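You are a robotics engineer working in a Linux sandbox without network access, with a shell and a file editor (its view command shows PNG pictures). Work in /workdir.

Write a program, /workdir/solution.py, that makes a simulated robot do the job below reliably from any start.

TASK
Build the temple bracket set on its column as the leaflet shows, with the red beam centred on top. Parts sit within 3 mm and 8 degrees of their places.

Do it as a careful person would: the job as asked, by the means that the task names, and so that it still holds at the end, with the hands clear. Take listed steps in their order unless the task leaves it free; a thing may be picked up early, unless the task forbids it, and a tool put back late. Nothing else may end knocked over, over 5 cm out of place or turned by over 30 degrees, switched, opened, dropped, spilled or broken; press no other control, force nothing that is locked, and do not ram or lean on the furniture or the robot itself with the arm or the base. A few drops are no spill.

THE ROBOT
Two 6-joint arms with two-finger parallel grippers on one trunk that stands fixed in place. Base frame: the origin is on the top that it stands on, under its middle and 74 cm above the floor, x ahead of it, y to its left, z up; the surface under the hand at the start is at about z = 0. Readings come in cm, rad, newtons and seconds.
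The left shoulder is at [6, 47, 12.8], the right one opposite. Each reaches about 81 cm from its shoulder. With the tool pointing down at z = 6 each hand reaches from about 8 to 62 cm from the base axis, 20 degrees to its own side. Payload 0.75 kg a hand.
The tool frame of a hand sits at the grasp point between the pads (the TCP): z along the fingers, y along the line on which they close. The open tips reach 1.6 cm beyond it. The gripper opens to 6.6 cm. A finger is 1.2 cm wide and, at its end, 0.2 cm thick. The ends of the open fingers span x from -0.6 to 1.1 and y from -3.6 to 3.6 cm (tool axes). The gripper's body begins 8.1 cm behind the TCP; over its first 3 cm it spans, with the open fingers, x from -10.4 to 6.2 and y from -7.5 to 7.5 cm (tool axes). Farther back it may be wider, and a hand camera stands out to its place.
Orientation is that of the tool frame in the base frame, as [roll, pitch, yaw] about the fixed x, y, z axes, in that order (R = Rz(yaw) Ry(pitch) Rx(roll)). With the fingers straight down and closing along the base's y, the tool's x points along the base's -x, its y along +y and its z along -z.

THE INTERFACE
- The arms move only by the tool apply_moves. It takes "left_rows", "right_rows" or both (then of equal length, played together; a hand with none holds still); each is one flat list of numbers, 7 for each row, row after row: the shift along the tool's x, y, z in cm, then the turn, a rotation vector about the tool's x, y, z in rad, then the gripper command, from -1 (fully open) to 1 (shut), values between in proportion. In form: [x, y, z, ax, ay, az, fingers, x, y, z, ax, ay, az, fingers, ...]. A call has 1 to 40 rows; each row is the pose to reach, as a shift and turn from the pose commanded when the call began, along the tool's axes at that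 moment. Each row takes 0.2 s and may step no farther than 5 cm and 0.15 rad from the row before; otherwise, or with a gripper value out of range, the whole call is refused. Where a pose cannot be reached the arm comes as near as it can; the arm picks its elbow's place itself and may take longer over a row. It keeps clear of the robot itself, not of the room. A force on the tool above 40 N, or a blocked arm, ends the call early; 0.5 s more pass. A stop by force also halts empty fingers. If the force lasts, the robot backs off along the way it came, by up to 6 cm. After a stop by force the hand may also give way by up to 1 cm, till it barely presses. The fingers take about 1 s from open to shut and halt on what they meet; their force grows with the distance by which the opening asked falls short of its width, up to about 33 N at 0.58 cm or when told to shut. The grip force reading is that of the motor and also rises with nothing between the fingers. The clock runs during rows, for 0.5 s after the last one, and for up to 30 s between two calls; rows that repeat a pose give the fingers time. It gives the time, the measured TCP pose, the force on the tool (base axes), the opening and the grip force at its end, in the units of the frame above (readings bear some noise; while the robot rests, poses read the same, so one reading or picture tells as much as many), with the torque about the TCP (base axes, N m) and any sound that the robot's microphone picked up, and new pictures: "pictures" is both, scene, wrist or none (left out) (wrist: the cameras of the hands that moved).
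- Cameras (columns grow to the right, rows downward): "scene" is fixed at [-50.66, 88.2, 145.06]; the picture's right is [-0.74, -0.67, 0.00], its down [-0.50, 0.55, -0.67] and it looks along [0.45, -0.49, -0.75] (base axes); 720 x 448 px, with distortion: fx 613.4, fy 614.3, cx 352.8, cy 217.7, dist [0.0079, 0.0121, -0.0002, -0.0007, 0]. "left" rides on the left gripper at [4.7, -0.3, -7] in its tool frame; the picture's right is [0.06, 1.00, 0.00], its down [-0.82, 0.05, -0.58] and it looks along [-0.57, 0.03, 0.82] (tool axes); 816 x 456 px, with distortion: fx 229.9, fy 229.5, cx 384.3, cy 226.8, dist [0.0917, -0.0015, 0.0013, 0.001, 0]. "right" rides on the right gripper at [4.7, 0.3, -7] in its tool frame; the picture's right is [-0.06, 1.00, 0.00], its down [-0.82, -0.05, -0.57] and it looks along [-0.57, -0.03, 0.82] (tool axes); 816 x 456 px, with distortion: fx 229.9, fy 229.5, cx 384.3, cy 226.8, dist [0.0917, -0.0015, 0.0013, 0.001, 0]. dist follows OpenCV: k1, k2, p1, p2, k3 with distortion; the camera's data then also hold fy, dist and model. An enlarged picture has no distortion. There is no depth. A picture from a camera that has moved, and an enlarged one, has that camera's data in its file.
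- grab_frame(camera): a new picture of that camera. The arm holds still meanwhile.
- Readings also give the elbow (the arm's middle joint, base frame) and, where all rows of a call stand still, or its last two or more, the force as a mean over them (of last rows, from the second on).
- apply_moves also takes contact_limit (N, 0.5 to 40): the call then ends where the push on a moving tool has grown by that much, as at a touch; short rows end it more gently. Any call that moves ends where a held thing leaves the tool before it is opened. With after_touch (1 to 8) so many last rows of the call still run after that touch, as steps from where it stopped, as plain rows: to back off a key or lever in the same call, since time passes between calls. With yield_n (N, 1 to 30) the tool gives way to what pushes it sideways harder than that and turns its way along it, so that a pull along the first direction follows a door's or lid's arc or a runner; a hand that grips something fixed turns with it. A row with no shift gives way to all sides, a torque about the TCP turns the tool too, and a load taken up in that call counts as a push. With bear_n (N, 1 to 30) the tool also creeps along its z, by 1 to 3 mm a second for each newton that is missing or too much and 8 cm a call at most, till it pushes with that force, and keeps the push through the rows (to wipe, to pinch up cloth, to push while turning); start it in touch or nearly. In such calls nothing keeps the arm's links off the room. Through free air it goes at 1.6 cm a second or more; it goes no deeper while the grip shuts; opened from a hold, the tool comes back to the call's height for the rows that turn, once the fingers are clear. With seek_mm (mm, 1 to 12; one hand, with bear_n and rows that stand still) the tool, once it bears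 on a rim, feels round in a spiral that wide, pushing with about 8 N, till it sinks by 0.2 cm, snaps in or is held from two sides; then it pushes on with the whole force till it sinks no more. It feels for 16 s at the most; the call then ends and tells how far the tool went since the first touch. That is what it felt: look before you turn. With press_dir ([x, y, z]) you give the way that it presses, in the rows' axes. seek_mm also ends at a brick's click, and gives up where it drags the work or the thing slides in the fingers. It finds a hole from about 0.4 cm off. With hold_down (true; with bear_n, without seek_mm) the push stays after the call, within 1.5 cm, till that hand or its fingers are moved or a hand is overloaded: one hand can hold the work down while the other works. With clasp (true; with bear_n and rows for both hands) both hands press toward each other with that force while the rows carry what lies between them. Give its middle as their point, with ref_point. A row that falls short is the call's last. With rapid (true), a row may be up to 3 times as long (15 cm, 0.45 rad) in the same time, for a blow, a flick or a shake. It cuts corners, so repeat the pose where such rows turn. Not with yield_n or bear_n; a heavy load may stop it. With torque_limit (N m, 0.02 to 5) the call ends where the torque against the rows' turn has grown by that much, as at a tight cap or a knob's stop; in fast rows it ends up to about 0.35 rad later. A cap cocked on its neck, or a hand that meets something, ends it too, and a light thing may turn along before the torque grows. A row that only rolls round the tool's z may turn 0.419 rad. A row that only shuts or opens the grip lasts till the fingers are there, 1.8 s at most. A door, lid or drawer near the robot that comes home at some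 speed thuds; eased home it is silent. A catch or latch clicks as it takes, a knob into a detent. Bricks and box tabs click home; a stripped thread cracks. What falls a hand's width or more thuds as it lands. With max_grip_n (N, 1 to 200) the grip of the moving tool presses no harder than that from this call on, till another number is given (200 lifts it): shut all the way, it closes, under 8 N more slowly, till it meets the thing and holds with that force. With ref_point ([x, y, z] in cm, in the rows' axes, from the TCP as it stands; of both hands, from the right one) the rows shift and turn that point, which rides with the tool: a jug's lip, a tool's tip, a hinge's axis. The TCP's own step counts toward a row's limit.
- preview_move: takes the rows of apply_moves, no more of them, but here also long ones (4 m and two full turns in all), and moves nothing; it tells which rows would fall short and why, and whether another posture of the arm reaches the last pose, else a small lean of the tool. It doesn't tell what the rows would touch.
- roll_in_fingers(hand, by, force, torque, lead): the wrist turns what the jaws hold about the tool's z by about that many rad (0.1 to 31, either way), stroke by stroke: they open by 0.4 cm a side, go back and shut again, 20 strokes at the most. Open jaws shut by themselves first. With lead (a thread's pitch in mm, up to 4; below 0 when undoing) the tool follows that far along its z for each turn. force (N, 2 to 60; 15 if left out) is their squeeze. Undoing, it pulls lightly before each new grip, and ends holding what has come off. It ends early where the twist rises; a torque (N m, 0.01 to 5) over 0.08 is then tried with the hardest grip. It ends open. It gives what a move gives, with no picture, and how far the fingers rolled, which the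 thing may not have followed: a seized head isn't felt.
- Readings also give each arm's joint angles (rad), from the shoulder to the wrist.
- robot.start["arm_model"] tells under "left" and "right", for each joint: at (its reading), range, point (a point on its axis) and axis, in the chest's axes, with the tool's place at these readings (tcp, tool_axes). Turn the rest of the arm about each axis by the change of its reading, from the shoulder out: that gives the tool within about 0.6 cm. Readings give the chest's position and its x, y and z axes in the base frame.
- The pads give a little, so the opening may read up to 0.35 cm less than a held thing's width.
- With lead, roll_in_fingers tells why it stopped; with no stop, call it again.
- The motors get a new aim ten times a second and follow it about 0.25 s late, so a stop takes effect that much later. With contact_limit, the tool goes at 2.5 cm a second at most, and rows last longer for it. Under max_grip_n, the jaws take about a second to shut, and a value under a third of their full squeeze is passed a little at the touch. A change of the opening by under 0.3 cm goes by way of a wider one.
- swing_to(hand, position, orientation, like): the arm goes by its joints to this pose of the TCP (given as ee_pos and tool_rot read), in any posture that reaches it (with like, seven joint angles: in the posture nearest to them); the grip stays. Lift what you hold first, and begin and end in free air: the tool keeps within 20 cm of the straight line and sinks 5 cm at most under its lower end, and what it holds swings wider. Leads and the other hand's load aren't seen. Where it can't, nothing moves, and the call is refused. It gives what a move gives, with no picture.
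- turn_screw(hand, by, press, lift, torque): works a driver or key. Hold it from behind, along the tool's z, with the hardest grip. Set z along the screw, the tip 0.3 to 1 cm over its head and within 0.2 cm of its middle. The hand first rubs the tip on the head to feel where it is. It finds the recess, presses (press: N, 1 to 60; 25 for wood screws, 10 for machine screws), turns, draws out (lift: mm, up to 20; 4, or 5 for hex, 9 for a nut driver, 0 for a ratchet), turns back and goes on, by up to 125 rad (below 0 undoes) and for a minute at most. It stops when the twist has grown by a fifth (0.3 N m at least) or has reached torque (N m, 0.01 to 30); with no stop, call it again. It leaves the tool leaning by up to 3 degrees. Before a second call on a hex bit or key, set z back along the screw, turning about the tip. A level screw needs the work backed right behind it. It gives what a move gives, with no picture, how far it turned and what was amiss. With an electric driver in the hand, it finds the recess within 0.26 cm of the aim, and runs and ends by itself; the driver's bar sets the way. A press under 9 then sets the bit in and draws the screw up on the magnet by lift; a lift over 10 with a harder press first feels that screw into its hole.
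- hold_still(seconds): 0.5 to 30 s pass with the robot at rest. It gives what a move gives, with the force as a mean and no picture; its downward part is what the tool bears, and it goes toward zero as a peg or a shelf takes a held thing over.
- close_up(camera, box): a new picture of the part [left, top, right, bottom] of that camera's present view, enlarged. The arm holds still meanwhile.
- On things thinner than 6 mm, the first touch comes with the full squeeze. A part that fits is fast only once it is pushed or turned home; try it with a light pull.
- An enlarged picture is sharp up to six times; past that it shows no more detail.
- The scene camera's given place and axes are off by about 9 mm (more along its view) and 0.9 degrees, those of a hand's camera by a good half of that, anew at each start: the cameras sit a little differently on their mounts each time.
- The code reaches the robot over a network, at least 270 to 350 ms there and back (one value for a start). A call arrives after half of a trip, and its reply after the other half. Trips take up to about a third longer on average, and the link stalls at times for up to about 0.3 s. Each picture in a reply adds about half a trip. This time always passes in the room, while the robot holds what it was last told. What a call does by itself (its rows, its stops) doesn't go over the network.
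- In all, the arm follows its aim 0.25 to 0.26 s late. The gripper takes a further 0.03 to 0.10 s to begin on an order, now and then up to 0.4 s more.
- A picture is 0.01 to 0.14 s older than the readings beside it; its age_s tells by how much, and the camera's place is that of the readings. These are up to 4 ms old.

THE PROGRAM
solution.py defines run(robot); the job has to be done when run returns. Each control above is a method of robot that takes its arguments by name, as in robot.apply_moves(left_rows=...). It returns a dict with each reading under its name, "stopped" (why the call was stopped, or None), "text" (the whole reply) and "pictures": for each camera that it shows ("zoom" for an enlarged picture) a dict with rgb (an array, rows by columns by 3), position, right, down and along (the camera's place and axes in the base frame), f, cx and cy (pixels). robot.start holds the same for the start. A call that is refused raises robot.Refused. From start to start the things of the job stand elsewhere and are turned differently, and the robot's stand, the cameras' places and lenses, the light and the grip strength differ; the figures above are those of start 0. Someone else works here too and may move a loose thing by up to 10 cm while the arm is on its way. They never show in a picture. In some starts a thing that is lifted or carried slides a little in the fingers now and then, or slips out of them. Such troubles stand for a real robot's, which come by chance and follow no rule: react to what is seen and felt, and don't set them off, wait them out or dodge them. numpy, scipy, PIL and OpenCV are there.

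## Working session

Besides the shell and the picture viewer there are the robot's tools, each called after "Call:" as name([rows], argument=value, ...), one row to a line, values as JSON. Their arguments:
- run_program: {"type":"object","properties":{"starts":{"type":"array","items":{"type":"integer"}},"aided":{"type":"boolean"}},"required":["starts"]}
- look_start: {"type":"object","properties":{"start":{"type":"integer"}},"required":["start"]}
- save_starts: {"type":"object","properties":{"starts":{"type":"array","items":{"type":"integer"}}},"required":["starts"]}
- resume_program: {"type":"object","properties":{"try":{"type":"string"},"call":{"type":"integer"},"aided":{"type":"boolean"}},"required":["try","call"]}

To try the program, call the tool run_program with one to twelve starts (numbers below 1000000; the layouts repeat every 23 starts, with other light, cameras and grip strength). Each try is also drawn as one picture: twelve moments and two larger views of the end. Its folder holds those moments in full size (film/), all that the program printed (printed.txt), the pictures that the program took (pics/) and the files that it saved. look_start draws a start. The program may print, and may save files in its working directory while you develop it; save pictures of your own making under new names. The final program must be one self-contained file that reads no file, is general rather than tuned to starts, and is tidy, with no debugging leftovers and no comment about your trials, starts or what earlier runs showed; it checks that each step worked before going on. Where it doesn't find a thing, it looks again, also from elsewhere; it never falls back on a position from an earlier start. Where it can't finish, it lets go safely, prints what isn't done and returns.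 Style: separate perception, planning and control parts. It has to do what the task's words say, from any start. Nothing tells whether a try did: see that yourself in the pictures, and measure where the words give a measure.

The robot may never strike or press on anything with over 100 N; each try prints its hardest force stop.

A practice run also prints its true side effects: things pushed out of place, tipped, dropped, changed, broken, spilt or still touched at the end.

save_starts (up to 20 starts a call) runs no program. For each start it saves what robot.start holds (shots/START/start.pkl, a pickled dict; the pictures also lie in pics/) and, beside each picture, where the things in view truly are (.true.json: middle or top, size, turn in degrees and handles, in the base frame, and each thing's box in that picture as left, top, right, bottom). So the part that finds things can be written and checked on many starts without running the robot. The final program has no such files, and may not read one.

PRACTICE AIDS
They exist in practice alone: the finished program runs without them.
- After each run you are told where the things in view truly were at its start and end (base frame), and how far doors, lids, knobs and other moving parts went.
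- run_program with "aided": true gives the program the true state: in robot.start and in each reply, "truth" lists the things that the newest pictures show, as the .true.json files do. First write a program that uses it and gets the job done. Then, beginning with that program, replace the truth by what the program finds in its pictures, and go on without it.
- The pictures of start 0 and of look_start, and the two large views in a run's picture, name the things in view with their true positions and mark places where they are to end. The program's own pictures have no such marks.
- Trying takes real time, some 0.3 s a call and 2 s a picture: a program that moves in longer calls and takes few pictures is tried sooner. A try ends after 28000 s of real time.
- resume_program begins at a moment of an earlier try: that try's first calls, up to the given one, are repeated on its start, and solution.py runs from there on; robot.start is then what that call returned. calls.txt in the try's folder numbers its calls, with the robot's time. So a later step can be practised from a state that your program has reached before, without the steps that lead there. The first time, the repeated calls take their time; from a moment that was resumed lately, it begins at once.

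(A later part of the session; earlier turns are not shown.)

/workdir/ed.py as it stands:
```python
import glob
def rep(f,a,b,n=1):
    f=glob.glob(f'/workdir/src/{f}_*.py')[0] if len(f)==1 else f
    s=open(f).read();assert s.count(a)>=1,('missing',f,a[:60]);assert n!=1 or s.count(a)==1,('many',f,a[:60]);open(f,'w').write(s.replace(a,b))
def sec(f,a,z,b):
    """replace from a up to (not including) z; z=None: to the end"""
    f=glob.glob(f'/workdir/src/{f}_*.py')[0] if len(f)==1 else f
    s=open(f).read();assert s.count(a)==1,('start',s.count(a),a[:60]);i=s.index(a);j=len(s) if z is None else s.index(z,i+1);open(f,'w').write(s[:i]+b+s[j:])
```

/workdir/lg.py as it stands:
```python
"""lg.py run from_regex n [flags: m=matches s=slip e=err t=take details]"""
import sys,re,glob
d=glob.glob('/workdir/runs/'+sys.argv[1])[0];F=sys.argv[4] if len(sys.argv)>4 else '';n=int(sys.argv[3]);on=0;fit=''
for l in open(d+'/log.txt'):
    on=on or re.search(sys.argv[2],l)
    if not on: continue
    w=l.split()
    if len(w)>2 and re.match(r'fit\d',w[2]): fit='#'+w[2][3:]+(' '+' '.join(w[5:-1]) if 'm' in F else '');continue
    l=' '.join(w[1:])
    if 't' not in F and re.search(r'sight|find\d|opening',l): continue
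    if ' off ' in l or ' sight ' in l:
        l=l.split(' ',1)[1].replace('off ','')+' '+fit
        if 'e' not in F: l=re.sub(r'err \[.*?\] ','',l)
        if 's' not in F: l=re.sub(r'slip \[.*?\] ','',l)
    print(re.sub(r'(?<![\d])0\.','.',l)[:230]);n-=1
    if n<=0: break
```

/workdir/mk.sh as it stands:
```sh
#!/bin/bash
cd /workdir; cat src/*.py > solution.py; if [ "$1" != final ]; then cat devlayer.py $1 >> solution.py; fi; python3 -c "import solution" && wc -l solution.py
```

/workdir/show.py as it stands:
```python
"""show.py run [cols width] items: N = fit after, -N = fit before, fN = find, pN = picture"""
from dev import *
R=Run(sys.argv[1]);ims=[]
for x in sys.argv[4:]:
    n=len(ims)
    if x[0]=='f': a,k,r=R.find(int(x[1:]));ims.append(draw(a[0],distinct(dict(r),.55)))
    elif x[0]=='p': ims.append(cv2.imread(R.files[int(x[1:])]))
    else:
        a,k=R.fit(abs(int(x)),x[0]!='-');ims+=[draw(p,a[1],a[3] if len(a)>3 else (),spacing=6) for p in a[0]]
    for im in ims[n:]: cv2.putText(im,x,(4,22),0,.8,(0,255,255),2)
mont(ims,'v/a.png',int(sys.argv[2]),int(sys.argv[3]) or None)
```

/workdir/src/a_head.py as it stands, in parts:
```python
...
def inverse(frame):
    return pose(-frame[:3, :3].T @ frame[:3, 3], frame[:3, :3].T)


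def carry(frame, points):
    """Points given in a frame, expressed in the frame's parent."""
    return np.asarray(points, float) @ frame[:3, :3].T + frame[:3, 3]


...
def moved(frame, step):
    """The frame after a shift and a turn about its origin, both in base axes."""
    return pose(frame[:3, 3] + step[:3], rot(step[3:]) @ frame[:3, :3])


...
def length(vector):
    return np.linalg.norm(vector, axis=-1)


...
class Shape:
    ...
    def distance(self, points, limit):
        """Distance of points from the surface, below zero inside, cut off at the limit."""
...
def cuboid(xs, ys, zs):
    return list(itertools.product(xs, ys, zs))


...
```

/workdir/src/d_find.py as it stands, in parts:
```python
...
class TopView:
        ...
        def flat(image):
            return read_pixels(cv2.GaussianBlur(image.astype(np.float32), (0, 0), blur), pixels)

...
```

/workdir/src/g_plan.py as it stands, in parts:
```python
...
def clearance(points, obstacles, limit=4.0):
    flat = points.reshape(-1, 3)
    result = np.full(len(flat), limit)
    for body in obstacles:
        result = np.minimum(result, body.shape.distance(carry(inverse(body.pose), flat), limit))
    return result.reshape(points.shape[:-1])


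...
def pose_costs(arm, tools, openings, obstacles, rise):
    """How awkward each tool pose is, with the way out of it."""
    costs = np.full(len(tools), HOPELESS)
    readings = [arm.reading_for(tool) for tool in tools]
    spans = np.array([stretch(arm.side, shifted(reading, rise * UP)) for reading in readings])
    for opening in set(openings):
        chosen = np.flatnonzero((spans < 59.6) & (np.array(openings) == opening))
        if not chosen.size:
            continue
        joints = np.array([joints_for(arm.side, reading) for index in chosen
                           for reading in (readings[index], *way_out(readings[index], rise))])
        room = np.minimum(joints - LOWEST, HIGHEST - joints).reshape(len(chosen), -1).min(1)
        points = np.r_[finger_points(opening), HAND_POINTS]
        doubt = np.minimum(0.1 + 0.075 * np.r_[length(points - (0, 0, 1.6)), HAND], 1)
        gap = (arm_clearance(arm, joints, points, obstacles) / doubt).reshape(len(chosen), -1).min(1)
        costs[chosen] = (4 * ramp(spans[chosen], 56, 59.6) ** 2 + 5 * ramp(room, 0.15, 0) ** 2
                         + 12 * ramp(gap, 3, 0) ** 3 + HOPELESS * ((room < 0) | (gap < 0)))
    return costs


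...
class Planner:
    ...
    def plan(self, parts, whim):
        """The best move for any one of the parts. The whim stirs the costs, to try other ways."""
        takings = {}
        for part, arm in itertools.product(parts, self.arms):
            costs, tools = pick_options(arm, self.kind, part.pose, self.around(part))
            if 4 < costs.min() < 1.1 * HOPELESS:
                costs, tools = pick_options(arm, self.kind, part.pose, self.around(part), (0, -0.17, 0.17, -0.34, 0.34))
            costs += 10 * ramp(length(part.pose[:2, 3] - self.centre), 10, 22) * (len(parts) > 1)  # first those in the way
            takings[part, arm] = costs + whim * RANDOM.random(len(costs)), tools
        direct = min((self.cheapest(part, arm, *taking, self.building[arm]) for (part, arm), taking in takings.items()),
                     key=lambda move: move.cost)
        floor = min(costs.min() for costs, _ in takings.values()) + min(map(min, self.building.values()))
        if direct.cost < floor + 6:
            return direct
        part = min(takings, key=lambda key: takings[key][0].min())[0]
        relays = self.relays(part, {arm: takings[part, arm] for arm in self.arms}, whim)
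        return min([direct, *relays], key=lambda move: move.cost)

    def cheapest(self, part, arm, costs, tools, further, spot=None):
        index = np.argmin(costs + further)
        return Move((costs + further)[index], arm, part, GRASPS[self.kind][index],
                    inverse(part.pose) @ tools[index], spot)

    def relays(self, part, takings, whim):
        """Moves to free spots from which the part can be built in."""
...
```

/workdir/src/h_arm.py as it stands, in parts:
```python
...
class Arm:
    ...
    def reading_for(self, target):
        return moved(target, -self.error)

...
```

View /workdir/start0/pics/000_scene.png

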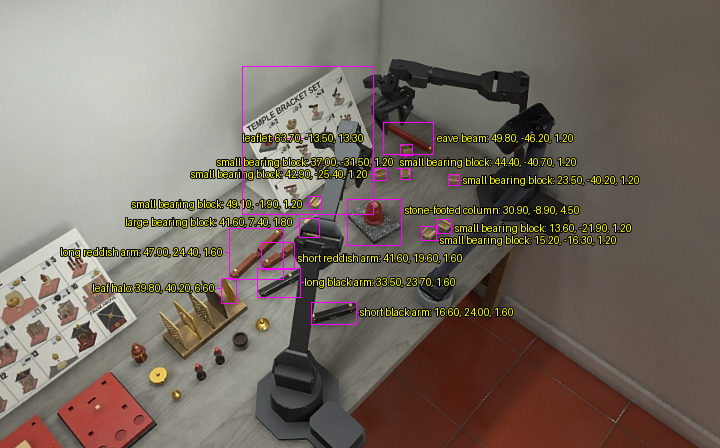

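```bash
cd /workdir && cat o1.txt o2.txt; top -bn1 | head -12
```

```text
0 46s L:0/-30 | L:4/30 | L:2/20 | R:6/-10 | R:9/-10 | R:10/-10 | R:10/-10 | L>3 R:0 | L:2/30 | R:10/-10 | R:10/-10 | L:5/-30 | R:0 |
1 196s R:0/-20 | R:0 | L>7r10 R:0 | R:2/-20 | R:3/-10 | R:10/-10 | R:10/-10 | L>3 R:0 | L>3/-10 R:0 | R:10/-10 | R:10 | R:1/-20 | R:0 |
2 9s R:0/-20 | R:0 | R:1/10 | R:3 | R:4/30 | R:8/-10 | R:8/-10 | R:3/40 | R:0 | R:10/-10 | R:10/-10 | R:1/20 | R:0 |
3 15s R:0/-20 | L:1/20 | R:0 | R:2/-20 | R:2 | R:7/-10 | R:10/-20 | L:2/20 | L:10/40r10 | R:10/-20 | R:10 | R>6/-10 L:0/-20 | R:0/10 |
4 117s R:0/-30 | L>5/20 R:0 | L>4/10 R:0 | R:3/-20 | R:4/-20 | R:7/-10 | R:10/-10 | L>3/10 R:0 | R:0 | R:10/-10 | R:10/-10 | R:5/-10 | R:0 |
5 82s R:0/-20 | L:4/30 | R:0 | R:2/-20 | R:7/-30 | R:10/-10 | R:10/-10 | L:4/40 | L>3 R:0 | R:10/-10 | R:10/-10 | R:0/-20 | R:3/30 |
12 14s R:0/-20 | L:0/10 | L:2 | R:3/-20 | R:7/-10 | R:10/-10 | R:10/-10 | L:1/20 | R:1/20 | R:10/-10 | R:10 | R:11/-10r10 | R:1/20 |
13 8s R:0/-20 | R:2/20 | L:1/10 | R:6/-10 | R:10/-10 | R:10/-10 | R:10 | L:4/-20 | R:1/10 | R:10/-10 | R:10/-10 | R:1/20 | R:0 |
14 104s L:1/-40 | L>3 R:0 | L:3/30 | R:6/-10 | R:6 | R:10/-10 | R:10/-10 | L>3 R:0 | R:2/20 | R:10/-10 | R:17/-20r10 | R:6/-30r10 | R:0 |
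15 100s R:0/-20 | L:4/-40 | L>3 R:0 | R:5/-10 | R:6/-10 | R:7/-10 | R:10/-10 | L:3/-30 | L>3 R:0 | R:10/-10 | R:10/-10 | R:2/20 | R:0/10 |
16 70s R:0/-20 | L:2/20 | R:0 | R:3/-20 | R:4 | R:8/-10 | R:10/-10 | L:4/-40 | L>3 R:0 | R:10/-10 | R:10/-10 | R:1/10 | R:0 |
17 67s L:4/-20 | L:1/10 | L:6/-40 | R:5/-20 | R:8/-10 | R:9/-10 | R:10/-10 | L:3/40 | L>4 R:1/-10 | R:10/-10 | R:11/-30 | L:2/-30 | R:2/-20 |
18 138s R:0/-20 | R:0/-10 | R:3/30 | R:4 | R:7/-10 | R:10/-10 | R:10/-10 | L>3 R:0 | L>4/-10 R:0 | R:10/-10 | R:10/-10 | R:5/-20r10 | R:0/-10 |
top - 23:29:47 up  1:23,  0 users,  load average: 3.90, 3.39, 2.00
Tasks: 84 total, 3 running, 81 sleep, 0 d-sleep, 0 stopped, 0 zombie
%Cpu(s):100.0 us,  0.0 sy,  0.0 ni,  0.0 id,  0.0 wa,  0.0 hi,  0.0 si,  0.0 st 
MiB Mem :   3984.7 total,   3475.1 free,    561.9 used,    143.3 buff/cache     
MiB Swap:      0.0 total,      0.0 free,      0.0 used.   3422.8 avail Mem 

  PID USER      PR  NI    VIRT    RES    SHR S  %CPU  %MEM     TIME+ COMMAND
 3076 agent     20   0  532768 173436  47636 R  99.2   4.3   9:37.24 python3.13
 3079 agent     20   0  556452 197476  47732 R  99.2   4.8   9:41.75 python3.13
  439 root      20   0   26660  21040   5644 S   5.0   0.5   0:18.23 python3.13
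    1 root      10 -10   65908  13696  10036 S   0.0   0.3   0:17.33 process_a+
    2 root      20   0       0      0      0 S   0.0   0.0   0:00.00 kthreadd
```

```bash
cd /workdir && pkill -f t_plan.py; export OMP_NUM_THREADS=1 OPENBLAS_NUM_THREADS=1; time python3 -m cProfile -s cumtime t_plan.py 19 | head -30
```

```text
19 46s L>4/-20 R:0/-20 | R:0 | R:1/-10 | R:1/-20 | R:4 | R:4/-10 | R:7/-10 | L>3 R:0 | L>3 R:0 | R:8/-20 | L:16/-50r19 | R:9r19 | R:0 |
         18666314 function calls (18651413 primitive calls) in 46.425 seconds

   Ordered by: cumulative time

   ncalls  tottime  percall  cumtime  percall filename:lineno(function)
    412/1    0.005    0.000   46.426   46.426 {built-in method builtins.exec}
        1    0.003    0.003   46.426   46.426 t_plan.py:1(<module>)
      472    0.303    0.001   44.744    0.095 g_plan.py:152(pose_costs)
       16    0.005    0.000   43.736    2.733 g_plan.py:238(plan)
      153    0.021    0.000   38.070    0.249 g_plan.py:261(relays)
      402    0.697    0.002   29.445    0.073 g_plan.py:47(arm_clearance)
      807    0.275    0.000   27.145    0.034 g_plan.py:39(clearance)
      182    0.063    0.000   26.861    0.148 g_plan.py:185(place_costs)
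    16668   10.334    0.001   21.661    0.001 a_head.py:138(distance)
      290    0.177    0.001   18.476    0.064 g_plan.py:172(pick_options)
   401799    0.286    0.000   12.690    0.000 a_head.py:96(length)
   401799    2.269    0.000   12.364    0.000 _linalg.py:2623(norm)
   751531   11.593    0.000   11.593    0.000 {method 'reduce' of 'numpy.ufunc' objects}
   152772    2.289    0.000    7.069    0.000 f_kin.py:36(joints_for)
    78606    0.080    0.000    6.250    0.000 h_arm.py:81(reading_for)
    79412    0.028    0.000    5.469    0.000 h_arm.py:55(error)
    79459    0.269    0.000    5.448    0.000 a_head.py:74(difference)
    16681    4.960    0.000    4.964    0.000 a_head.py:60(carry)
    79459    1.029    0.000    4.377    0.000 a_head.py:28(rotvec)
   435900    0.232    0.000    2.444    0.000 a_head.py:24(rot)
    79461    1.068    0.000    2.170    0.000 numeric.py:2373(isclose)
       16    0.002    0.000    2.131    0.133 g_plan.py:227(__init__)
   435900    2.024    0.000    2.024    0.000 {Rodrigues}
   412553    0.431    0.000    1.227    0.000 a_head.py:44(pose)
real	0m46.567s
user	0m46.145s
sys	0m0.324s
```

```bash
cd /workdir && python3 - <<'E'
from ed import *
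rep('a','''    return np.linalg.norm(vector, axis=-1)''','''    return np.sqrt(np.einsum("...i,...i", vector, vector))''')
rep('g','''    for body in obstacles:
        result = np.minimum(result, body.shape.distance(carry(inverse(body.pose), flat), limit))
''','''    extent = cuboid(*((axis.min(), axis.max()) for axis in flat.T))
    for body in obstacles:
        into_body = inverse(body.pose)
        corners = carry(into_body, extent)
        if (corners.min(0) < body.shape.high + limit).all() and (corners.max(0) > body.shape.low - limit).all():
            result = np.minimum(result, body.shape.distance(carry(into_body, flat), limit))
''')
rep('g','''    readings = [arm.reading_for(tool) for tool in tools]
''','''    error = arm.error
    readings = [moved(tool, -error) for tool in tools]
''')
rep('g','''        relays = self.relays(part, {arm: takings[part, arm] for arm in self.arms}, whim)
        return min([direct, *relays], key=lambda move: move.cost)
''','''        for relay in self.relays(part, {arm: takings[part, arm] for arm in self.arms}, whim):
            best = min(best, relay, key=lambda move: move.cost)
            if best.cost < floor + 4:
                break
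        return best
''')
rep('g','''        direct = min((self.cheapest(part, arm, *taking, self.building[arm]) for (part, arm), taking in takings.items()),
                     key=lambda move: move.cost)''','''        best = min((self.cheapest(part, arm, *taking, self.building[arm]) for (part, arm), taking in takings.items()),
                   key=lambda move: move.cost)''')
rep('g','''        if direct.cost < floor + 6:
            return direct
''','''        if best.cost < floor + 6:
            return best
''')
E
./mk.sh; export OMP_NUM_THREADS=1 OPENBLAS_NUM_THREADS=1; (python3 t_plan.py 6 7 8 9 10 > o1.txt 2>&1 &) ; python3 t_plan.py 11 19 20 21 22 > o2.txt 2>&1; sleep 15; cat o1.txt o2.txt
```

```text
1975 solution.py
6 3s R:0/-20 | R:4/30 | R:5/30 | R:4/-20 | R:7/-10 | R:8/-10 | R:10/-10 | L>3 R:0 | L>3/10 R:0 | R:10/-10 | R:11/10 | L>3/-10 R:0/-10 | R:0/-10 |
7 2s R:0/-30 | R:0 | L>3 R:0 | R:4/-20 | R:8/-10 | R:9/-10 | R:10/-10 | R:0 | R:1/-10 | R:10/-10 | R:10/-10 | R:1/-10 | R:0 |
8 6s R:0/-20 | R:1/10 | L:2/10 | R:8/-30 | R:15/-40 | R:10/-10 | R:13/-40 | L>4/-10 R:1/20 | L:1/20 | R:11/-30 | R:10/-10 | R:12/40 | R:2/20 |
9 7s R:0/-20 | R:1/10 | L:1/10 | R:4/-30 | R:4/-20 | R:8/-30 | R:10/-20 | L>4 R:1/20 | L:6/-30 | R:11/-30 | R:17/-40 | R:0/-20 | R:3/30 |
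10 3s R:0/-20 | R:0/-10 | R:6/30 | R:3/-20 | R:4/-10 | R:6 | R:8/-10 | R:4/40 | L>4/-10 R:0 | R:10/-10 | R:10/-10 | R:4/-20r10 | R:3/-20 |
11 3s R:0/-20 | R:2/20 | L:2/-20 | R:10/-10 | R:10/-10 | R:10/-10 | R:10/-10 | R:5/30 | L:2/-30 | R:10/-10 | R:10/-10 | R:5/-30r10 | R:0 |
19 5s L>4/-20 R:0/-20 | R:0 | R:1/-10 | R:1/-20 | R:4 | R:4/-10 | R:7/-10 | L>3 R:0 | L>3 R:0 | R:8/-20 | L:16/-50r19 | R:9r19 | R:0 |
20 3s R:0/-20 | R:2/20 | R:1/10 | R:4 | R:4/-10 | R:9/-10 | R:9/-10 | R:3/10r10 | L>9/10r19 R:0 | R:10/-10 | R:10/-10 | R:3/30 | R:0 |
21 3s R:0/-20 | L:5/40 | R:2/20 | R:3/-20 | R:6/-10 | R:6/-20 | R:10/-10 | L>3/-10 R:0 | L>3 R:0 | R:10/-10 | R:11/-30 | R:0/-10 | R:2/20 |
22 4s R:0/-20 | R:0 | L>3 R:0 | R:4/-20 | R:10/-10 | R:10/-10 | R:11/-30 | L>3 R:0/10 | L>7/30 R:0/10 | R:11/-20 | R:10/-10 | R:3/-40 | R:1/20 |
```

Call:
run_program(starts=[0,3,8,13,19,20])

```text
start 0: the program ran to its end; ended at 747 s after 540 calls; force stops 0; side effects: none; picture: runs/012_start0/film.png
truly, at the start (base frame, cm): stone-footed column middle [30.9, -8.9, 4.5], turned -11.0 degrees; large bearing block middle [41.6, 7.4, 1.8], turned -155.0 degrees; short reddish arm middle [41.6, 19.6, 1.6], turned -95.0 degrees; short black arm middle [16.6, 24.0, 1.6], turned 62.0 degrees; long reddish arm middle [47.0, 24.4, 1.6], turned 96.0 degrees; long black arm middle [33.5, 23.7, 1.6], turned -102.0 degrees; small bearing block middle [49.1, -1.9, 1.2], turned -76.0 degrees; small bearing block middle [44.4, -40.7, 1.2], turned -117.0 degrees; small bearing block middle [23.5, -40.2, 1.2], turned 33.0 degrees; small bearing block middle [37.0, -31.5, 1.2], turned -53.0 degrees; small bearing block middle [13.6, -21.9, 1.2], turned -175.0 degrees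; small bearing block middle [15.2, -16.3, 1.2], turned -87.0 degrees; small bearing block middle [42.9, -25.4, 1.2], turned -112.0 degrees; eave beam middle [49.8, -46.2, 1.2], turned 2.0 degrees; leaflet middle [63.7, -13.5, 13.3], turned -89.0 degrees; leaf halo middle [39.8, 40.2, 6.6], turned 0.0 degrees
truly, at the end (base frame, cm): stone-footed column middle [30.9, -8.9, 4.5], turned -11.0 degrees; large bearing block middle [30.9, -8.9, 9.6], turned 169.0 degrees; short reddish arm middle [31.0, -9.0, 11.4], turned 169.0 degrees; short black arm middle [30.9, -8.9, 11.4], turned -101.0 degrees; long reddish arm middle [31.0, -9.1, 15.3], turned 169.0 degrees; long black arm middle [31.0, -9.0, 15.3], turned 79.0 degrees; small bearing block middle [39.8, -11.5, 16.8], turned 169.0 degrees; small bearing block middle [36.2, -10.0, 13.5], turned -11.0 degrees; small bearing block middle [22.2, -7.3, 17.4], turned 169.0 degrees; small bearing block middle [31.0, -9.0, 17.5], turned -11.0 degrees; small bearing block middle [25.8, -8.0, 13.6], turned -11.0 degrees; small bearing block middle [30.0, -14.2, 13.6], turned 79.0 degrees; small bearing block middle [32.0, -3.8, 13.6], turned -101.0 degrees; eave beam middle [49.8, -46.2, 1.2], turned 2.0 degrees; plain panel middle [39.8, 44.8, 6.5], turned 0.0 degrees; leaf halo middle [39.8, 40.2, 6.6], turned 0.0 degrees
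the large block does not show under the hand
the large block is not where it was
the short black arm is not where it was
the right arm was stopped: stopped in row 1 (right hand): the held thing left the tool; the commanded pose is now the measured one
the small block is not where it was
the small block does not show under the hand
the small block does not show under the hand
the small block does not show under the hand

start 3: the program ran to its end; ended at 593 s after 439 calls; force stops 0; side effects: none; picture: runs/012_start3/film.png
truly, at the start (base frame, cm): stone-footed column middle [37.1, -4.9, 4.5], turned -86.0 degrees; large bearing block middle [23.6, -7.8, 1.8], turned -108.0 degrees; short reddish arm middle [15.9, 20.3, 1.6], turned -40.0 degrees; short black arm middle [17.0, 0.7, 1.6], turned -164.0 degrees; long reddish arm middle [37.0, 24.1, 1.6], turned 103.0 degrees; long black arm middle [48.1, -2.1, 1.6], turned -99.0 degrees; small bearing block middle [34.1, -29.3, 1.2], turned -25.0 degrees; small bearing block middle [41.6, -15.9, 1.2], turned -8.0 degrees; small bearing block middle [34.2, -23.6, 1.2], turned 174.0 degrees; small bearing block middle [21.3, -45.5, 1.2], turned -70.0 degrees; small bearing block middle [21.5, -20.4, 1.2], turned 118.0 degrees; small bearing block middle [31.3, -15.9, 1.2], turned -93.0 degrees; small bearing block middle [42.4, -47.9, 1.2], turned -99.0 degrees; eave beam middle [48.5, -32.7, 1.2], turned -92.0 degrees; lattice panel middle [39.8, 49.2, 6.5], turned 0.0 degrees; plain panel middle [39.8, 44.8, 6.5], turned 0.0 degrees
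truly, at the end (base frame, cm): stone-footed column middle [37.1, -4.9, 4.5], turned -86.0 degrees; large bearing block middle [37.1, -4.9, 9.6], turned -87.0 degrees; short reddish arm middle [37.1, -4.9, 11.4], turned -87.0 degrees; short black arm middle [37.2, -4.9, 11.4], turned 3.0 degrees; long reddish arm middle [37.1, -5.0, 15.3], turned -88.0 degrees; long black arm middle [37.1, -4.9, 15.3], turned -177.0 degrees; small bearing block middle [37.4, -10.2, 13.6], turned -88.0 degrees; small bearing block middle [31.9, -5.2, 13.6], turned -178.0 degrees; small bearing block middle [36.9, 0.3, 13.5], turned 92.0 degrees; small bearing block middle [21.3, -45.5, 1.2], turned -70.0 degrees; small bearing block middle [37.1, -4.9, 17.5], turned 93.0 degrees; small bearing block middle [42.4, -4.6, 13.6], turned -177.0 degrees; small bearing block middle [36.9, 4.1, 17.4], turned 91.0 degrees; eave beam middle [48.5, -32.7, 1.2], turned -92.0 degrees; plain panel middle [39.8, 44.8, 6.5], turned 0.0 degrees; lattice panel middle [39.8, 49.2, 6.5], turned 0.0 degrees
the small block does not show under the hand
the small block is not where it was
the fingers did not close squarely on the small block
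the right arm fell short
the right arm fell short
the right arm fell short
the fingers did not close squarely on the small block
Traceback (most recent call last):
  File "solution.py", line 1972, in run
    try: _run(_Robot(robot))
         ~~~~^^^^^^^^^^^^^^^
  File "solution.py", line 1905, in run
    Builder(robot).build()
    ~~~~~~~~~~~~~~~~~~~~^^
  File "solution.py", line 1901, in build
    self.park(arm)
    ~~~~~~~~~^^^^^
  File "solution.py", line 1707, in park
    arm.travel_to(REST[arm.side], self.obstacles(arm))
    ~~~~~~~~~~~~~^^^^^^^^^^^^^^^^^^^^^^^^^^^^^^^^^^^^^
  File "solution.py", line 1382, in travel_to
    raise Setback(f"the {self.side} arm fell short")
<run_path>.Setback: the right arm fell short

start 8: the program ran to its end; ended at 394 s after 326 calls; force stops 0; side effects: bracket short is still touched; picture: runs/012_start8/film.png
truly, at the start (base frame, cm): stone-footed column middle [41.3, -0.2, 4.5], turned -158.0 degrees; large bearing block middle [31.0, -13.7, 1.8], turned -67.0 degrees; short reddish arm middle [21.3, 0.9, 1.6], turned 107.0 degrees; short black arm middle [32.4, 19.9, 1.6], turned -83.0 degrees; long reddish arm middle [42.8, 19.0, 1.6], turned -111.0 degrees; long black arm middle [10.7, 22.3, 1.6], turned 149.0 degrees; small bearing block middle [19.1, -17.8, 1.2], turned -143.0 degrees; small bearing block middle [28.5, -40.9, 1.2], turned -47.0 degrees; small bearing block middle [43.6, -18.0, 1.2], turned -56.0 degrees; small bearing block middle [30.9, -28.8, 1.2], turned 57.0 degrees; small bearing block middle [17.8, -33.9, 1.2], turned 12.0 degrees; small bearing block middle [46.8, -52.5, 1.2], turned 115.0 degrees; small bearing block middle [20.9, -45.4, 1.2], turned -6.0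 degrees; eave beam middle [49.9, -41.8, 1.2], turned -9.0 degrees; leaflet middle [64.2, -10.0, 13.3], turned -90.0 degrees; leaf halo middle [39.8, 40.2, 6.6], turned 0.0 degrees
truly, at the end (base frame, cm): stone-footed column middle [41.4, -0.3, 4.5], turned -158.0 degrees; large bearing block middle [41.4, -0.3, 9.6], turned 19.0 degrees; short reddish arm middle [41.2, -0.3, 11.4], turned 19.0 degrees; short black arm middle [31.1, 44.4, 23.0], turned -6.0 degrees; long reddish arm middle [42.8, 19.0, 1.6], turned -111.0 degrees; long black arm middle [10.7, 22.3, 1.6], turned 149.0 degrees; small bearing block middle [19.1, -17.8, 1.2], turned -143.0 degrees; small bearing block middle [28.5, -40.9, 1.2], turned -47.0 degrees; small bearing block middle [43.6, -18.0, 1.2], turned -56.0 degrees; small bearing block middle [30.9, -28.8, 1.2], turned 57.0 degrees; small bearing block middle [17.8, -33.9, 1.2], turned 12.0 degrees; small bearing block middle [46.8, -52.5, 1.2], turned 115.0 degrees; small bearing block middle [20.9, -45.4, 1.2], turned -6.0 degrees; eave beam middle [49.9, -41.8, 1.2], turned -9.0 degrees; plain panel middle [39.8, 44.8, 6.5], turned 0.0 degrees; lattice panel middle [39.8, 49.2, 6.5], turned 0.0 degrees
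the short black arm does not go in
the short black arm and its seat do not show clearly
the short black arm and its seat do not show clearly
the short black arm and its seat do not show clearly
the short black arm and its seat do not show clearly
Traceback (most recent call last):
  File "solution.py", line 1972, in run
    try: _run(_Robot(robot))
         ~~~~^^^^^^^^^^^^^^^
  File "solution.py", line 1905, in run
    Builder(robot).build()
    ~~~~~~~~~~~~~~~~~~~~^^
  File "solution.py", line 1901, in build
    self.park(arm)
    ~~~~~~~~~^^^^^
  File "solution.py", line 1707, in park
    arm.travel_to(REST[arm.side], self.obstacles(arm))
    ~~~~~~~~~~~~~^^^^^^^^^^^^^^^^^^^^^^^^^^^^^^^^^^^^^
  File "solution.py", line 1382, in travel_to
    raise Setback(f"the {self.side} arm fell short")
<run_path>.Setback: the left arm fell short

start 13: the program ran to its end; ended at 814 s after 603 calls; force stops 0; side effects: none; picture: runs/012_start13/film.png
truly, at the start (base frame, cm): stone-footed column middle [18.1, -8.0, 4.5], turned -27.0 degrees; large bearing block middle [14.7, 7.6, 1.8], turned 6.0 degrees; short reddish arm middle [28.8, 11.7, 1.6], turned -61.0 degrees; short black arm middle [9.7, 22.2, 1.6], turned 175.0 degrees; long reddish arm middle [48.5, 21.6, 1.6], turned 121.0 degrees; long black arm middle [34.0, -12.8, 1.6], turned 102.0 degrees; small bearing block middle [34.4, -41.3, 1.2], turned -31.0 degrees; small bearing block middle [46.9, -20.4, 1.2], turned -71.0 degrees; small bearing block middle [26.9, -38.0, 1.2], turned 6.0 degrees; small bearing block middle [32.0, -55.6, 1.2], turned -30.0 degrees; small bearing block middle [25.3, -24.0, 1.2], turned 70.0 degrees; small bearing block middle [32.3, -31.1,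 1.2], turned -144.0 degrees; small bearing block middle [43.0, -10.9, 1.2], turned 43.0 degrees; eave beam middle [43.7, -47.9, 1.2], turned 107.0 degrees; arch panel middle [39.8, 48.6, 6.5], turned 0.0 degrees; lattice panel middle [39.8, 44.2, 6.5], turned 0.0 degrees
truly, at the end (base frame, cm): stone-footed column middle [18.1, -8.0, 4.5], turned -27.0 degrees; large bearing block middle [18.1, -8.0, 9.6], turned -117.0 degrees; short reddish arm middle [18.0, -8.1, 11.4], turned -27.0 degrees; short black arm middle [18.0, -8.0, 11.4], turned 63.0 degrees; long reddish arm middle [18.0, -8.2, 15.3], turned -27.0 degrees; long black arm middle [18.0, -8.2, 15.3], turned -117.0 degrees; small bearing block middle [22.7, -10.5, 13.5], turned -27.0 degrees; small bearing block middle [9.9, -4.1, 17.4], turned 153.0 degrees; small bearing block middle [18.0, -8.2, 17.4], turned 153.0 degrees; small bearing block middle [26.0, -12.3, 17.4], turned -27.0 degrees; small bearing block middle [15.6, -12.7, 13.6], turned 63.0 degrees; small bearing block middle [20.5, -3.3, 13.6], turned -117.0 degrees; small bearing block middle [13.3, -5.7, 13.5], turned -27.0 degrees; eave beam middle [17.2, -8.0, 19.2], turned 153.0 degrees; arch panel middle [39.8, 48.6, 6.5], turned 0.0 degrees; lattice panel middle [39.8, 44.2, 6.5], turned 0.0 degrees
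the left arm was stopped: stopped in row 1 (left hand): the held thing left the tool; the commanded pose is now the measured one
the fingers did not close squarely on the red beam
the fingers did not close squarely on the red beam
the red beam does not show under the hand
the red beam does not show under the hand
the red beam does not show under the hand

start 19: the program ran to its end; ended at 469 s after 353 calls; force stops 0; side effects: none; picture: runs/012_start19/film.png
truly, at the start (base frame, cm): stone-footed column middle [37.7, -17.3, 4.5], turned 81.0 degrees; large bearing block middle [21.4, 30.7, 1.8], turned -2.0 degrees; short reddish arm middle [28.5, 0.1, 1.6], turned -94.0 degrees; short black arm middle [15.6, 6.0, 1.6], turned -110.0 degrees; long reddish arm middle [42.4, 24.1, 1.6], turned -81.0 degrees; long black arm middle [49.5, 11.2, 1.6], turned 83.0 degrees; small bearing block middle [29.6, -34.0, 1.2], turned -70.0 degrees; small bearing block middle [43.9, -3.5, 1.2], turned -177.0 degrees; small bearing block middle [18.2, -15.0, 1.2], turned -102.0 degrees; small bearing block middle [21.1, -53.4, 1.2], turned 132.0 degrees; small bearing block middle [24.3, -11.1, 1.2], turned 13.0 degrees; small bearing block middle [26.7, -18.4, 1.2], turned 42.0 degrees; small bearing block middle [43.4, -30.3, 1.2], turned -72.0 degrees; eave beam middle [49.2, -27.1, 1.2], turned 83.0 degrees; lattice panel middle [39.8, 49.2, 6.5], turned 0.0 degrees; plain panel middle [39.8, 44.7, 6.5], turned 0.0 degrees
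truly, at the end (base frame, cm): stone-footed column middle [37.7, -17.3, 4.5], turned 81.0 degrees; large bearing block middle [37.7, -17.3, 9.6], turned 171.0 degrees; short reddish arm middle [37.7, -17.3, 11.4], turned -98.0 degrees; short black arm middle [37.7, -17.3, 11.4], turned -9.0 degrees; long reddish arm middle [37.6, -17.4, 15.3], turned -98.0 degrees; long black arm middle [49.5, 11.2, 1.6], turned 83.0 degrees; small bearing block middle [36.9, -22.6, 13.6], turned -98.0 degrees; small bearing block middle [43.9, -3.5, 1.2], turned -177.0 degrees; small bearing block middle [18.2, -15.0, 1.2], turned -102.0 degrees; small bearing block middle [21.1, -53.4, 1.2], turned 132.0 degrees; small bearing block middle [38.4, -12.1, 13.6], turned 82.0 degrees; small bearing block middle [32.4, -16.5, 13.6], turned 172.0 degrees; small bearing block middle [42.9, -18.1, 13.6], turned -8.0 degrees; eave beam middle [49.2, -27.1, 1.2], turned 83.0 degrees; plain panel middle [39.8, 44.7, 6.5], turned 0.0 degrees; lattice panel middle [39.8, 49.2, 6.5], turned 0.0 degrees
the long black arm is not where it was
the long black arm is not where it was
the long black arm is not where it was
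the long black arm is not where it was
the long black arm is not where it was

start 20: the program ran to its end; ended at 644 s after 524 calls; force stops 0; side effects: bracket long is still touched; picture: runs/012_start20/film.png
truly, at the start (base frame, cm): stone-footed column middle [31.7, -11.8, 4.5], turned -20.0 degrees; large bearing block middle [33.0, 5.4, 1.8], turned 55.0 degrees; short reddish arm middle [21.2, 19.0, 1.6], turned -117.0 degrees; short black arm middle [44.6, 2.0, 1.6], turned -93.0 degrees; long reddish arm middle [51.4, -5.7, 1.6], turned 92.0 degrees; long black arm middle [44.8, 28.3, 1.6], turned 170.0 degrees; small bearing block middle [27.0, -37.5, 1.2], turned -85.0 degrees; small bearing block middle [48.6, -23.3, 1.2], turned -38.0 degrees; small bearing block middle [46.2, -13.7, 1.2], turned 38.0 degrees; small bearing block middle [18.1, -18.3, 1.2], turned 53.0 degrees; small bearing block middle [24.4, -50.9, 1.2], turned -159.0 degrees; small bearing block middle [33.3, -35.6, 1.2], turned 17.0 degrees; small bearing block middle [39.3, -30.9, 1.2], turned -98.0 degrees; eave beam middle [49.1, -41.4, 1.2], turned 97.0 degrees; lattice panel middle [39.8, 49.2, 6.5], turned 0.0 degrees; plain panel middle [39.8, 44.7, 6.5], turned 0.0 degrees
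truly, at the end (base frame, cm): stone-footed column middle [31.7, -11.8, 4.5], turned -20.0 degrees; large bearing block middle [31.7, -11.8, 9.6], turned 159.0 degrees; short reddish arm middle [31.7, -11.8, 11.4], turned -22.0 degrees; short black arm middle [31.7, -11.8, 11.4], turned -112.0 degrees; long reddish arm middle [31.5, -12.8, 15.4], turned 158.0 degrees; long black arm middle [29.6, -42.0, 26.4], turned -180.0 degrees; small bearing block middle [36.5, -14.1, 13.7], turned -22.0 degrees; small bearing block middle [26.7, -10.2, 13.7], turned -22.0 degrees; small bearing block middle [29.8, -16.8, 13.6], turned 67.0 degrees; small bearing block middle [33.7, -7.0, 13.6], turned 68.0 degrees; small bearing block middle [24.4, -50.9, 1.2], turned -159.0 degrees; small bearing block middle [33.3, -35.6, 1.2], turned 17.0 degrees; small bearing block middle [39.8, -29.7, 1.2], turned -79.0 degrees; eave beam middle [49.1, -41.4, 1.2], turned 97.0 degrees; plain panel middle [39.8, 44.7, 6.5], turned 0.0 degrees; lattice panel middle [39.8, 49.2, 6.5], turned 0.0 degrees
the short black arm is not where it was
the short black arm is not where it was
the short black arm is not where it was
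the right arm was stopped: stopped in row 12 (right hand): the held thing left the tool; the commanded pose is now the measured one
the left arm was stopped: stopped in row 2 (left hand): the held thing left the tool; the commanded pose is now the measured one
the long black arm and its seat do not show clearly
the long black arm and its seat do not show clearly
the long black arm and its seat do not show clearly
the long black arm and its seat do not show clearly
```

```bash
cd /workdir; for s in 0 3 8 13 19 20; do echo "== $s"; grep -E "TAKE|SETBACK|INSERT|INSPECT|SETDOWN|END" runs/012_start$s/log.txt | awk '{ $1=""; print }' | sed -E 's/ TAKE (left|right) /\U\1 /; s/LEFT/L/; s/RIGHT/R/; s/ cost.*lean/ l/; s/ at \[.*spot None//; s/ roll 0//; s/\[[^]]*\]//; s/SETBACK the/!!/; s/INSERT ([0-9]+).*/I\1/; s/INSPECT [0-9]+ True/ok/; s/stopped: stopped.*left the tool.*/DROP/; s/ at \[.*spot.*/ relay/' | tr -d '\n'; echo; done
```

```text
== 0
 c28L lb  l -30 c33 !! large block does not show under the hand c34L lb  l -30 c36 !! large block is not where it was c36L lb  l -30 c45 I1 c76 ok c76L sra  l 30 c86 I2 c107 ok c107L sba  l 20 c109 !! short black arm is not where it was c114L sba  l 20 c124 I3 c143 ok c143R sb  l -10 c154 I4 c171 ok c171R sb  l -10 c181 I5 c198 ok c198R sb  l -10 c210 I6 c237 ok c237R sb  l -10 c247 I7 c266 ok c266L lra  l 0 relay c277 SETDOWN left c284R lra  l 0 c295 I8 c316 ok c316L lba  l 30 c327 I9 c408 ok c408R sb  l -10 c419 I10 c434 ok c434R sb  l -10 c444 I11 c467 ok c467R sb  l -10 roll 10 c477 I12 c478 !! right arm was DROP c483R sb  l -20 roll 10 c485 !! small block is not where it was c490R sb  l 20 roll 10 c502 I12 c523 INSPECT 12 False c523R sb  l -20 c527 !! small block does not show under the hand c527R sb  l -10 c533 !! small block does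 not show under the hand c533R sb  l -10 c539 !! small block does not show under the hand c540 END cpu 87
== 3
 c34R lb  l -20 c46 I1 c69 ok c69L sra  l 20 c80 I2 c108 ok c108R sba  l 0 c119 I3 c150 ok c150R sb  l -20 c160 I4 c175 ok c175R sb  l -20 c185 I5 c200 ok c200R sb  l -20 c204 !! small block does not show under the hand c205R sb  l -20 c207 !! small block is not where it was c207R sb  l -30 c216 I6 c231 ok c231R sb  l -10 c241 I7 c256 ok c256L lra  l 30 c267 I8 c306 ok c306R lba  l 30 roll 10 c317 I9 c334 ok c334R sb  l -10 c344 I10 c365 ok c365R sb  l -30 c375 I11 c404 ok c404R sb  l -10 c419 !! fingers did not close squarely on the small block c420R sb  l -10 c421 !! right arm fell short c421R sb  l -10 c422 !! right arm fell short c422R sb  l 0 c423 !! right arm fell short c423R sb  l -10 c438 !! fingers did not close squarely on the small block c439 !! right arm fell short c439 END cpu 64
== 8
 c32R lb  l -30 c42 I1 c67 ok c67R sra  l 10 c77 I2 c114 ok c114L sba  l 10 c125 I3 c237 !! short black arm does not go in c237 I3 c315 !! short black arm and its seat do not show clearly c315 I3 c321 !! short black arm and its seat do not show clearly c321 I3 c323 !! short black arm and its seat do not show clearly c323 I3 c325 !! short black arm and its seat do not show clearly c326 !! left arm fell short c326 END cpu 52
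== 13
 c34R lb  l -20 c44 I1 c65 ok c65R sra  l 20 c75 I2 c94 ok c94L sba  l 10 c105 I3 c106 !! left arm was DROP c111L sba  l 10 c121 I3 c140 ok c140R sb  l -10 c152 I4 c199 ok c199R sb  l -10 c210 I5 c229 ok c229R sb  l 0 c239 I6 c258 ok c258R sb  l -10 c269 I7 c288 ok c288L lra  l -20 c299 I8 c338 ok c338R lba  l 10 c349 I9 c364 ok c364R sb  l -10 c376 I10 c399 ok c399R sb  l 10 c409 I11 c426 ok c426R sb  l -10 c437 I12 c466 ok c466R rb  l 0 c476 I13 c501 INSPECT 13 False c501R rb  l 0 c513 I13 c538 INSPECT 13 False c538R rb  l 0 c548 I13 c573 INSPECT 13 False c573R rb  l -10 c586 !! fingers did not close squarely on the red beam c586R rb  l 0 c596 !! fingers did not close squarely on the red beam c596R rb  l 0 c598 !! red beam does not show under the hand c598R rb  l -10 c600 !! red beam does not show under the hand c600R rb  l -30 c602 !! red beam does not show under the hand c603 END cpu 97
== 19
 c17L lb  l -20 relay c27 SETDOWN left c34R lb  l -20 c45 I1 c62 ok c62R sra  l 0 c72 I2 c99 ok c99R sba  l -10 c109 I3 c150 ok c150R sb  l -20 c161 I4 c176 ok c176R sb  l 0 c186 I5 c213 ok c213R sb  l -10 c222 I6 c243 ok c243R sb  l -10 c254 I7 c271 ok c271L lra  l 20 relay c282 SETDOWN left c289R lra  l 0 c300 I8 c321 ok c321L lba  l 0 relay c324 !! long black arm is not where it was c329L lba  l 0 relay c331 !! long black arm is not where it was c336L lba  l 10 relay c338 !! long black arm is not where it was c343L lba  l 0 relay c345 !! long black arm is not where it was c350L lba  l 0 relay c352 !! long black arm is not where it was c353 END cpu 48
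== 20
 c17R lb  l -20 c28 I1 c49 ok c49R sra  l 30 c59 I2 c80 ok c80R sba  l 10 c82 !! short black arm is not where it was c87R sba  l 10 c89 !! short black arm is not where it was c94R sba  l 10 c96 !! short black arm is not where it was c101R sba  l 20 c111 I3 c148 ok c148R sb  l 0 c158 I4 c173 ok c173R sb  l -10 c183 I5 c206 ok c206R sb  l -10 c216 I6 c231 ok c231R sb  l -10 c243 I7 c244 !! right arm was DROP c244R sb  l -10 c260 I7 c281 ok c281R lra  l 10 roll 10 c293 I8 c312 ok c312L lba  l 10 roll 19 relay c323 SETDOWN left c324 !! left arm was DROP c333L lba  l 10 relay c345 SETDOWN left c352R lba  l 0 c363 I9 c513 !! long black arm and its seat do not show clearly c513 I9 c515 !! long black arm and its seat do not show clearly c515 I9 c519 !! long black arm and its seat do not show clearly c519 I9 c523 !! long black arm and its seat do not show clearly c524 END cpu 79
```

View /workdir/runs/012_start13/film.png

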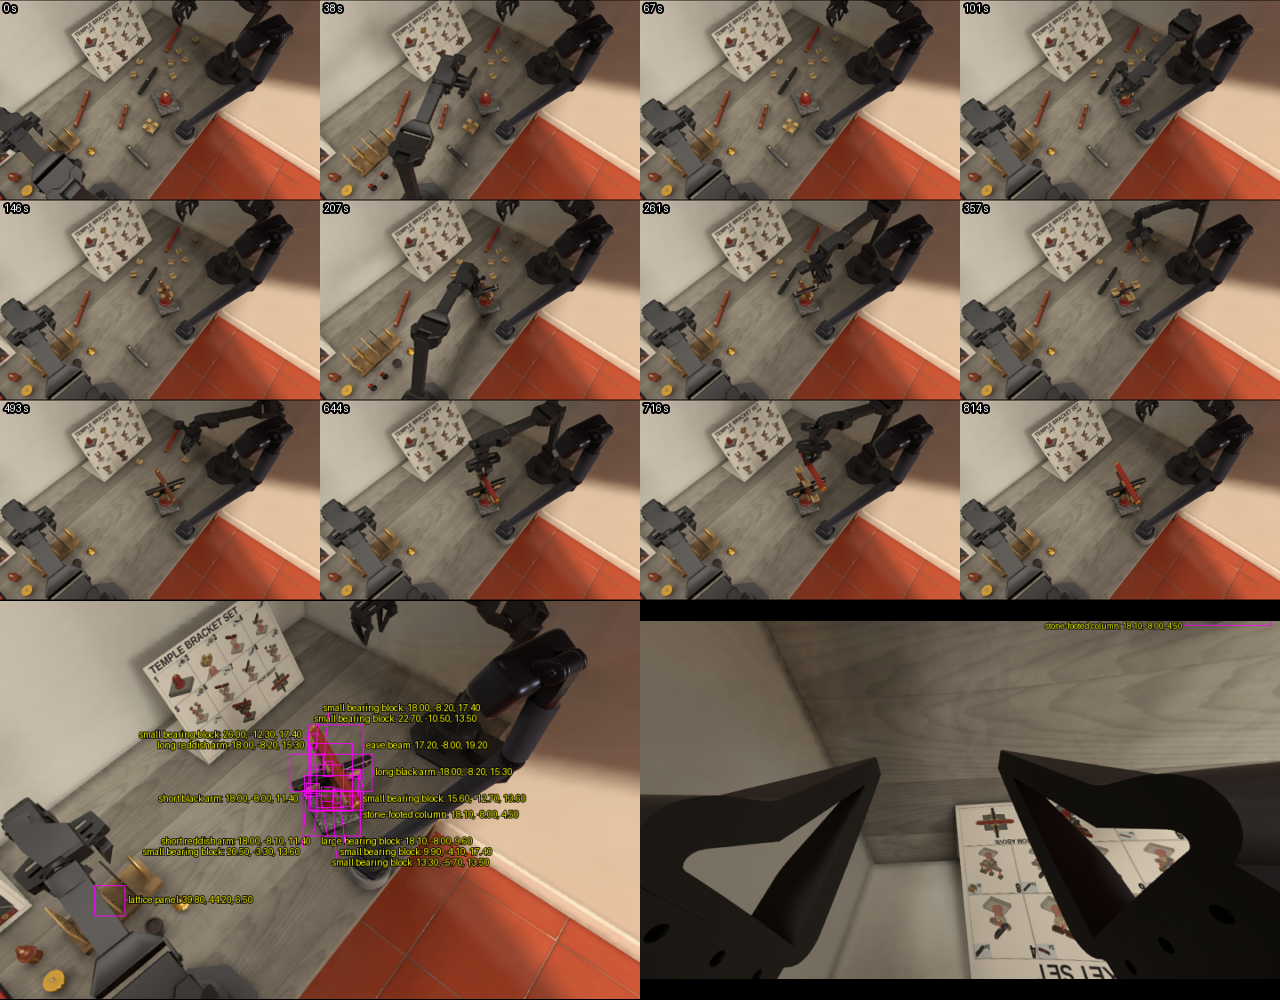

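```bash
cd /workdir && python3 lg.py 012_start13 "INSERT 13" 48 s; grep -n "fit3[3-4][0-9]" runs/012_start13/log.txt | head -0
```

```text
c476 INSERT 13 right
[.26 -.38 4.42|-.7 .8 -.2] slip [-.00 .01 .01|.1 .1 .0] #207
[-.27 -.15 2.26|-.4 .8 -.1] slip [-.00 .01 .01|.0 -.1 .0] #208
[-.09 .02 1.54|-.1 .3 .1] slip [-.00 .01 .01|.1 -.2 .0] #209
[-.04 .04 1.50|-.1 .3 .1] slip [-.00 .01 .01|.1 -.2 .0] #210
[.07 .04 .75|-.1 -.3 -.1] slip [-.00 .01 .02|.1 .1 .1] #211
[-.14 .02 .61|-.1 .9 .1] slip [-.00 .01 .01|.1 -.5 .0] #212
[.14 -.03 .31|.3 .2 .0] slip [-.00 .01 .01|.1 -.3 .1] #213
[.07 .23 -.90|-1.1 -.0 .2] slip [-.00 -.00 .00|-.0 .3 -.0] #216
[.03 .02 .11|.1 1.0 .1] slip [.00 -.00 -.06|.2 -.9 -.0] #217
[.03 .02 .09|.1 .7 -.4] slip [.00 .00 -.02|.1 -.5 -.0] #218
[-.38 .03 -.06|-21.2 .1 .4] #224
c501 INSPECT 13 False
c501 TAKE right rb [18.3 -7.9 17.5] cost .0 lean 0 roll 0 at [-2.8 . 1.2] spot None
[-.51 -.11 -.03|-18.7 .3 .2] #225
[-.59 -.09 -.03|-18.2 .6 -.0] #226
[-.58 -.12 -.02|-18.3 .1 -.1] #227
[-.57 -.13 -.01|-18.3 .0 -.0] #228
c513 INSERT 13 right
[.14 -.21 4.92|-.1 .8 .0] slip [-.00 .03 -.10|.3 -.6 .4] #229
[.04 .10 1.92|-1.8 .6 .2] slip [-.00 .00 -.01|.0 -.1 .0] #232
[-.04 -.03 1.06|-1.0 3.9 -.2] slip [-.00 .05 .15|.1 -3.2 .0] #233
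[.11 -.09 .97|-.1 -.0 .2] slip [-.00 .05 .14|.1 -3.0 .1] #234
[-.06 .02 .68|.5 1.2 .0] slip [-.00 .05 .09|.2 -3.9 -.0] #235
[.03 -.02 .29|.3 .8 -.1] slip [-.00 .05 .09|.2 -3.9 -.0] #236
[.05 -.05 .27|.1 .5 -.2] slip [-.00 .04 .10|.2 -3.6 -.0] #237
[.03 -.04 .30|.1 .6 -.1] slip [-.00 .04 .08|.2 -3.8 -.0] #238
[.03 -.03 .30|.2 .5 -.1] slip [-.00 .04 .07|.2 -3.7 -.0] #239
[.02 -.04 .25|.1 .1 -.1] slip [-.00 .04 .10|.2 -3.3 .0] #240
[-.07 .10 -.30|-19.9 .1 .4] #246
c538 INSPECT 13 False
c538 TAKE right rb [18. -7.8 17.3] cost .0 lean 0 roll 0 at [-2.8 . 1.2] spot None
[-.34 -.21 -.44|-18.0 .9 .1] #249
[-.46 -.18 -.44|-18.2 1.0 .0] #250
[-.41 -.22 -.41|-17.7 .4 .0] #251
c548 INSERT 13 right
[.04 -.02 5.43|-.9 -.6 .1] slip [-.00 -.00 -.00|.0 -.1 -.0] #254
[-.05 -.13 1.87|-.3 .1 -.1] slip [-.00 .00 -.01|.0 -.2 -.0] #255
[.09 -.06 1.26|.8 -.2 -.0] slip [-.00 .00 -.01|.0 -.1 -.0] #256
[.04 .10 1.27|1.4 .5 -.2] slip [-.00 .00 -.06|.1 -.5 -.1] #259
[.08 -.11 1.30|.4 .1 .0] slip [-.00 .00 -.01|.0 -.2 -.0] #260
[-.07 .06 1.37|1.3 1.1 .0] slip [-.00 .00 -.09|.2 -.8 -.1] #261
[.12 -.08 .63|.0 -.1 .1] slip [-.00 .00 -.01|.0 -.2 -.0] #262
[.03 -.06 .45|.2 -.1 -.0] slip [-.00 .01 -.01|.1 .3 .1] #263
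[.01 -.05 .44|.4 -.3 -.0] slip [-.00 .01 -.02|.2 .4 .1] #264
[.01 -.05 .43|.3 -.4 -.1] slip [-.00 .01 -.02|.2 .4 .1] #265
[.62 .46 .00|-3.1 .1 .1] #273
c573 INSPECT 13 False
```

```bash
cd /workdir && python3 show.py 012_start13 2 800 207 213 218 224 && python3 -c "
import cv2;print(cv2.imread('v/a.png').shape)"
```

```text
(1500, 1600, 3)
```

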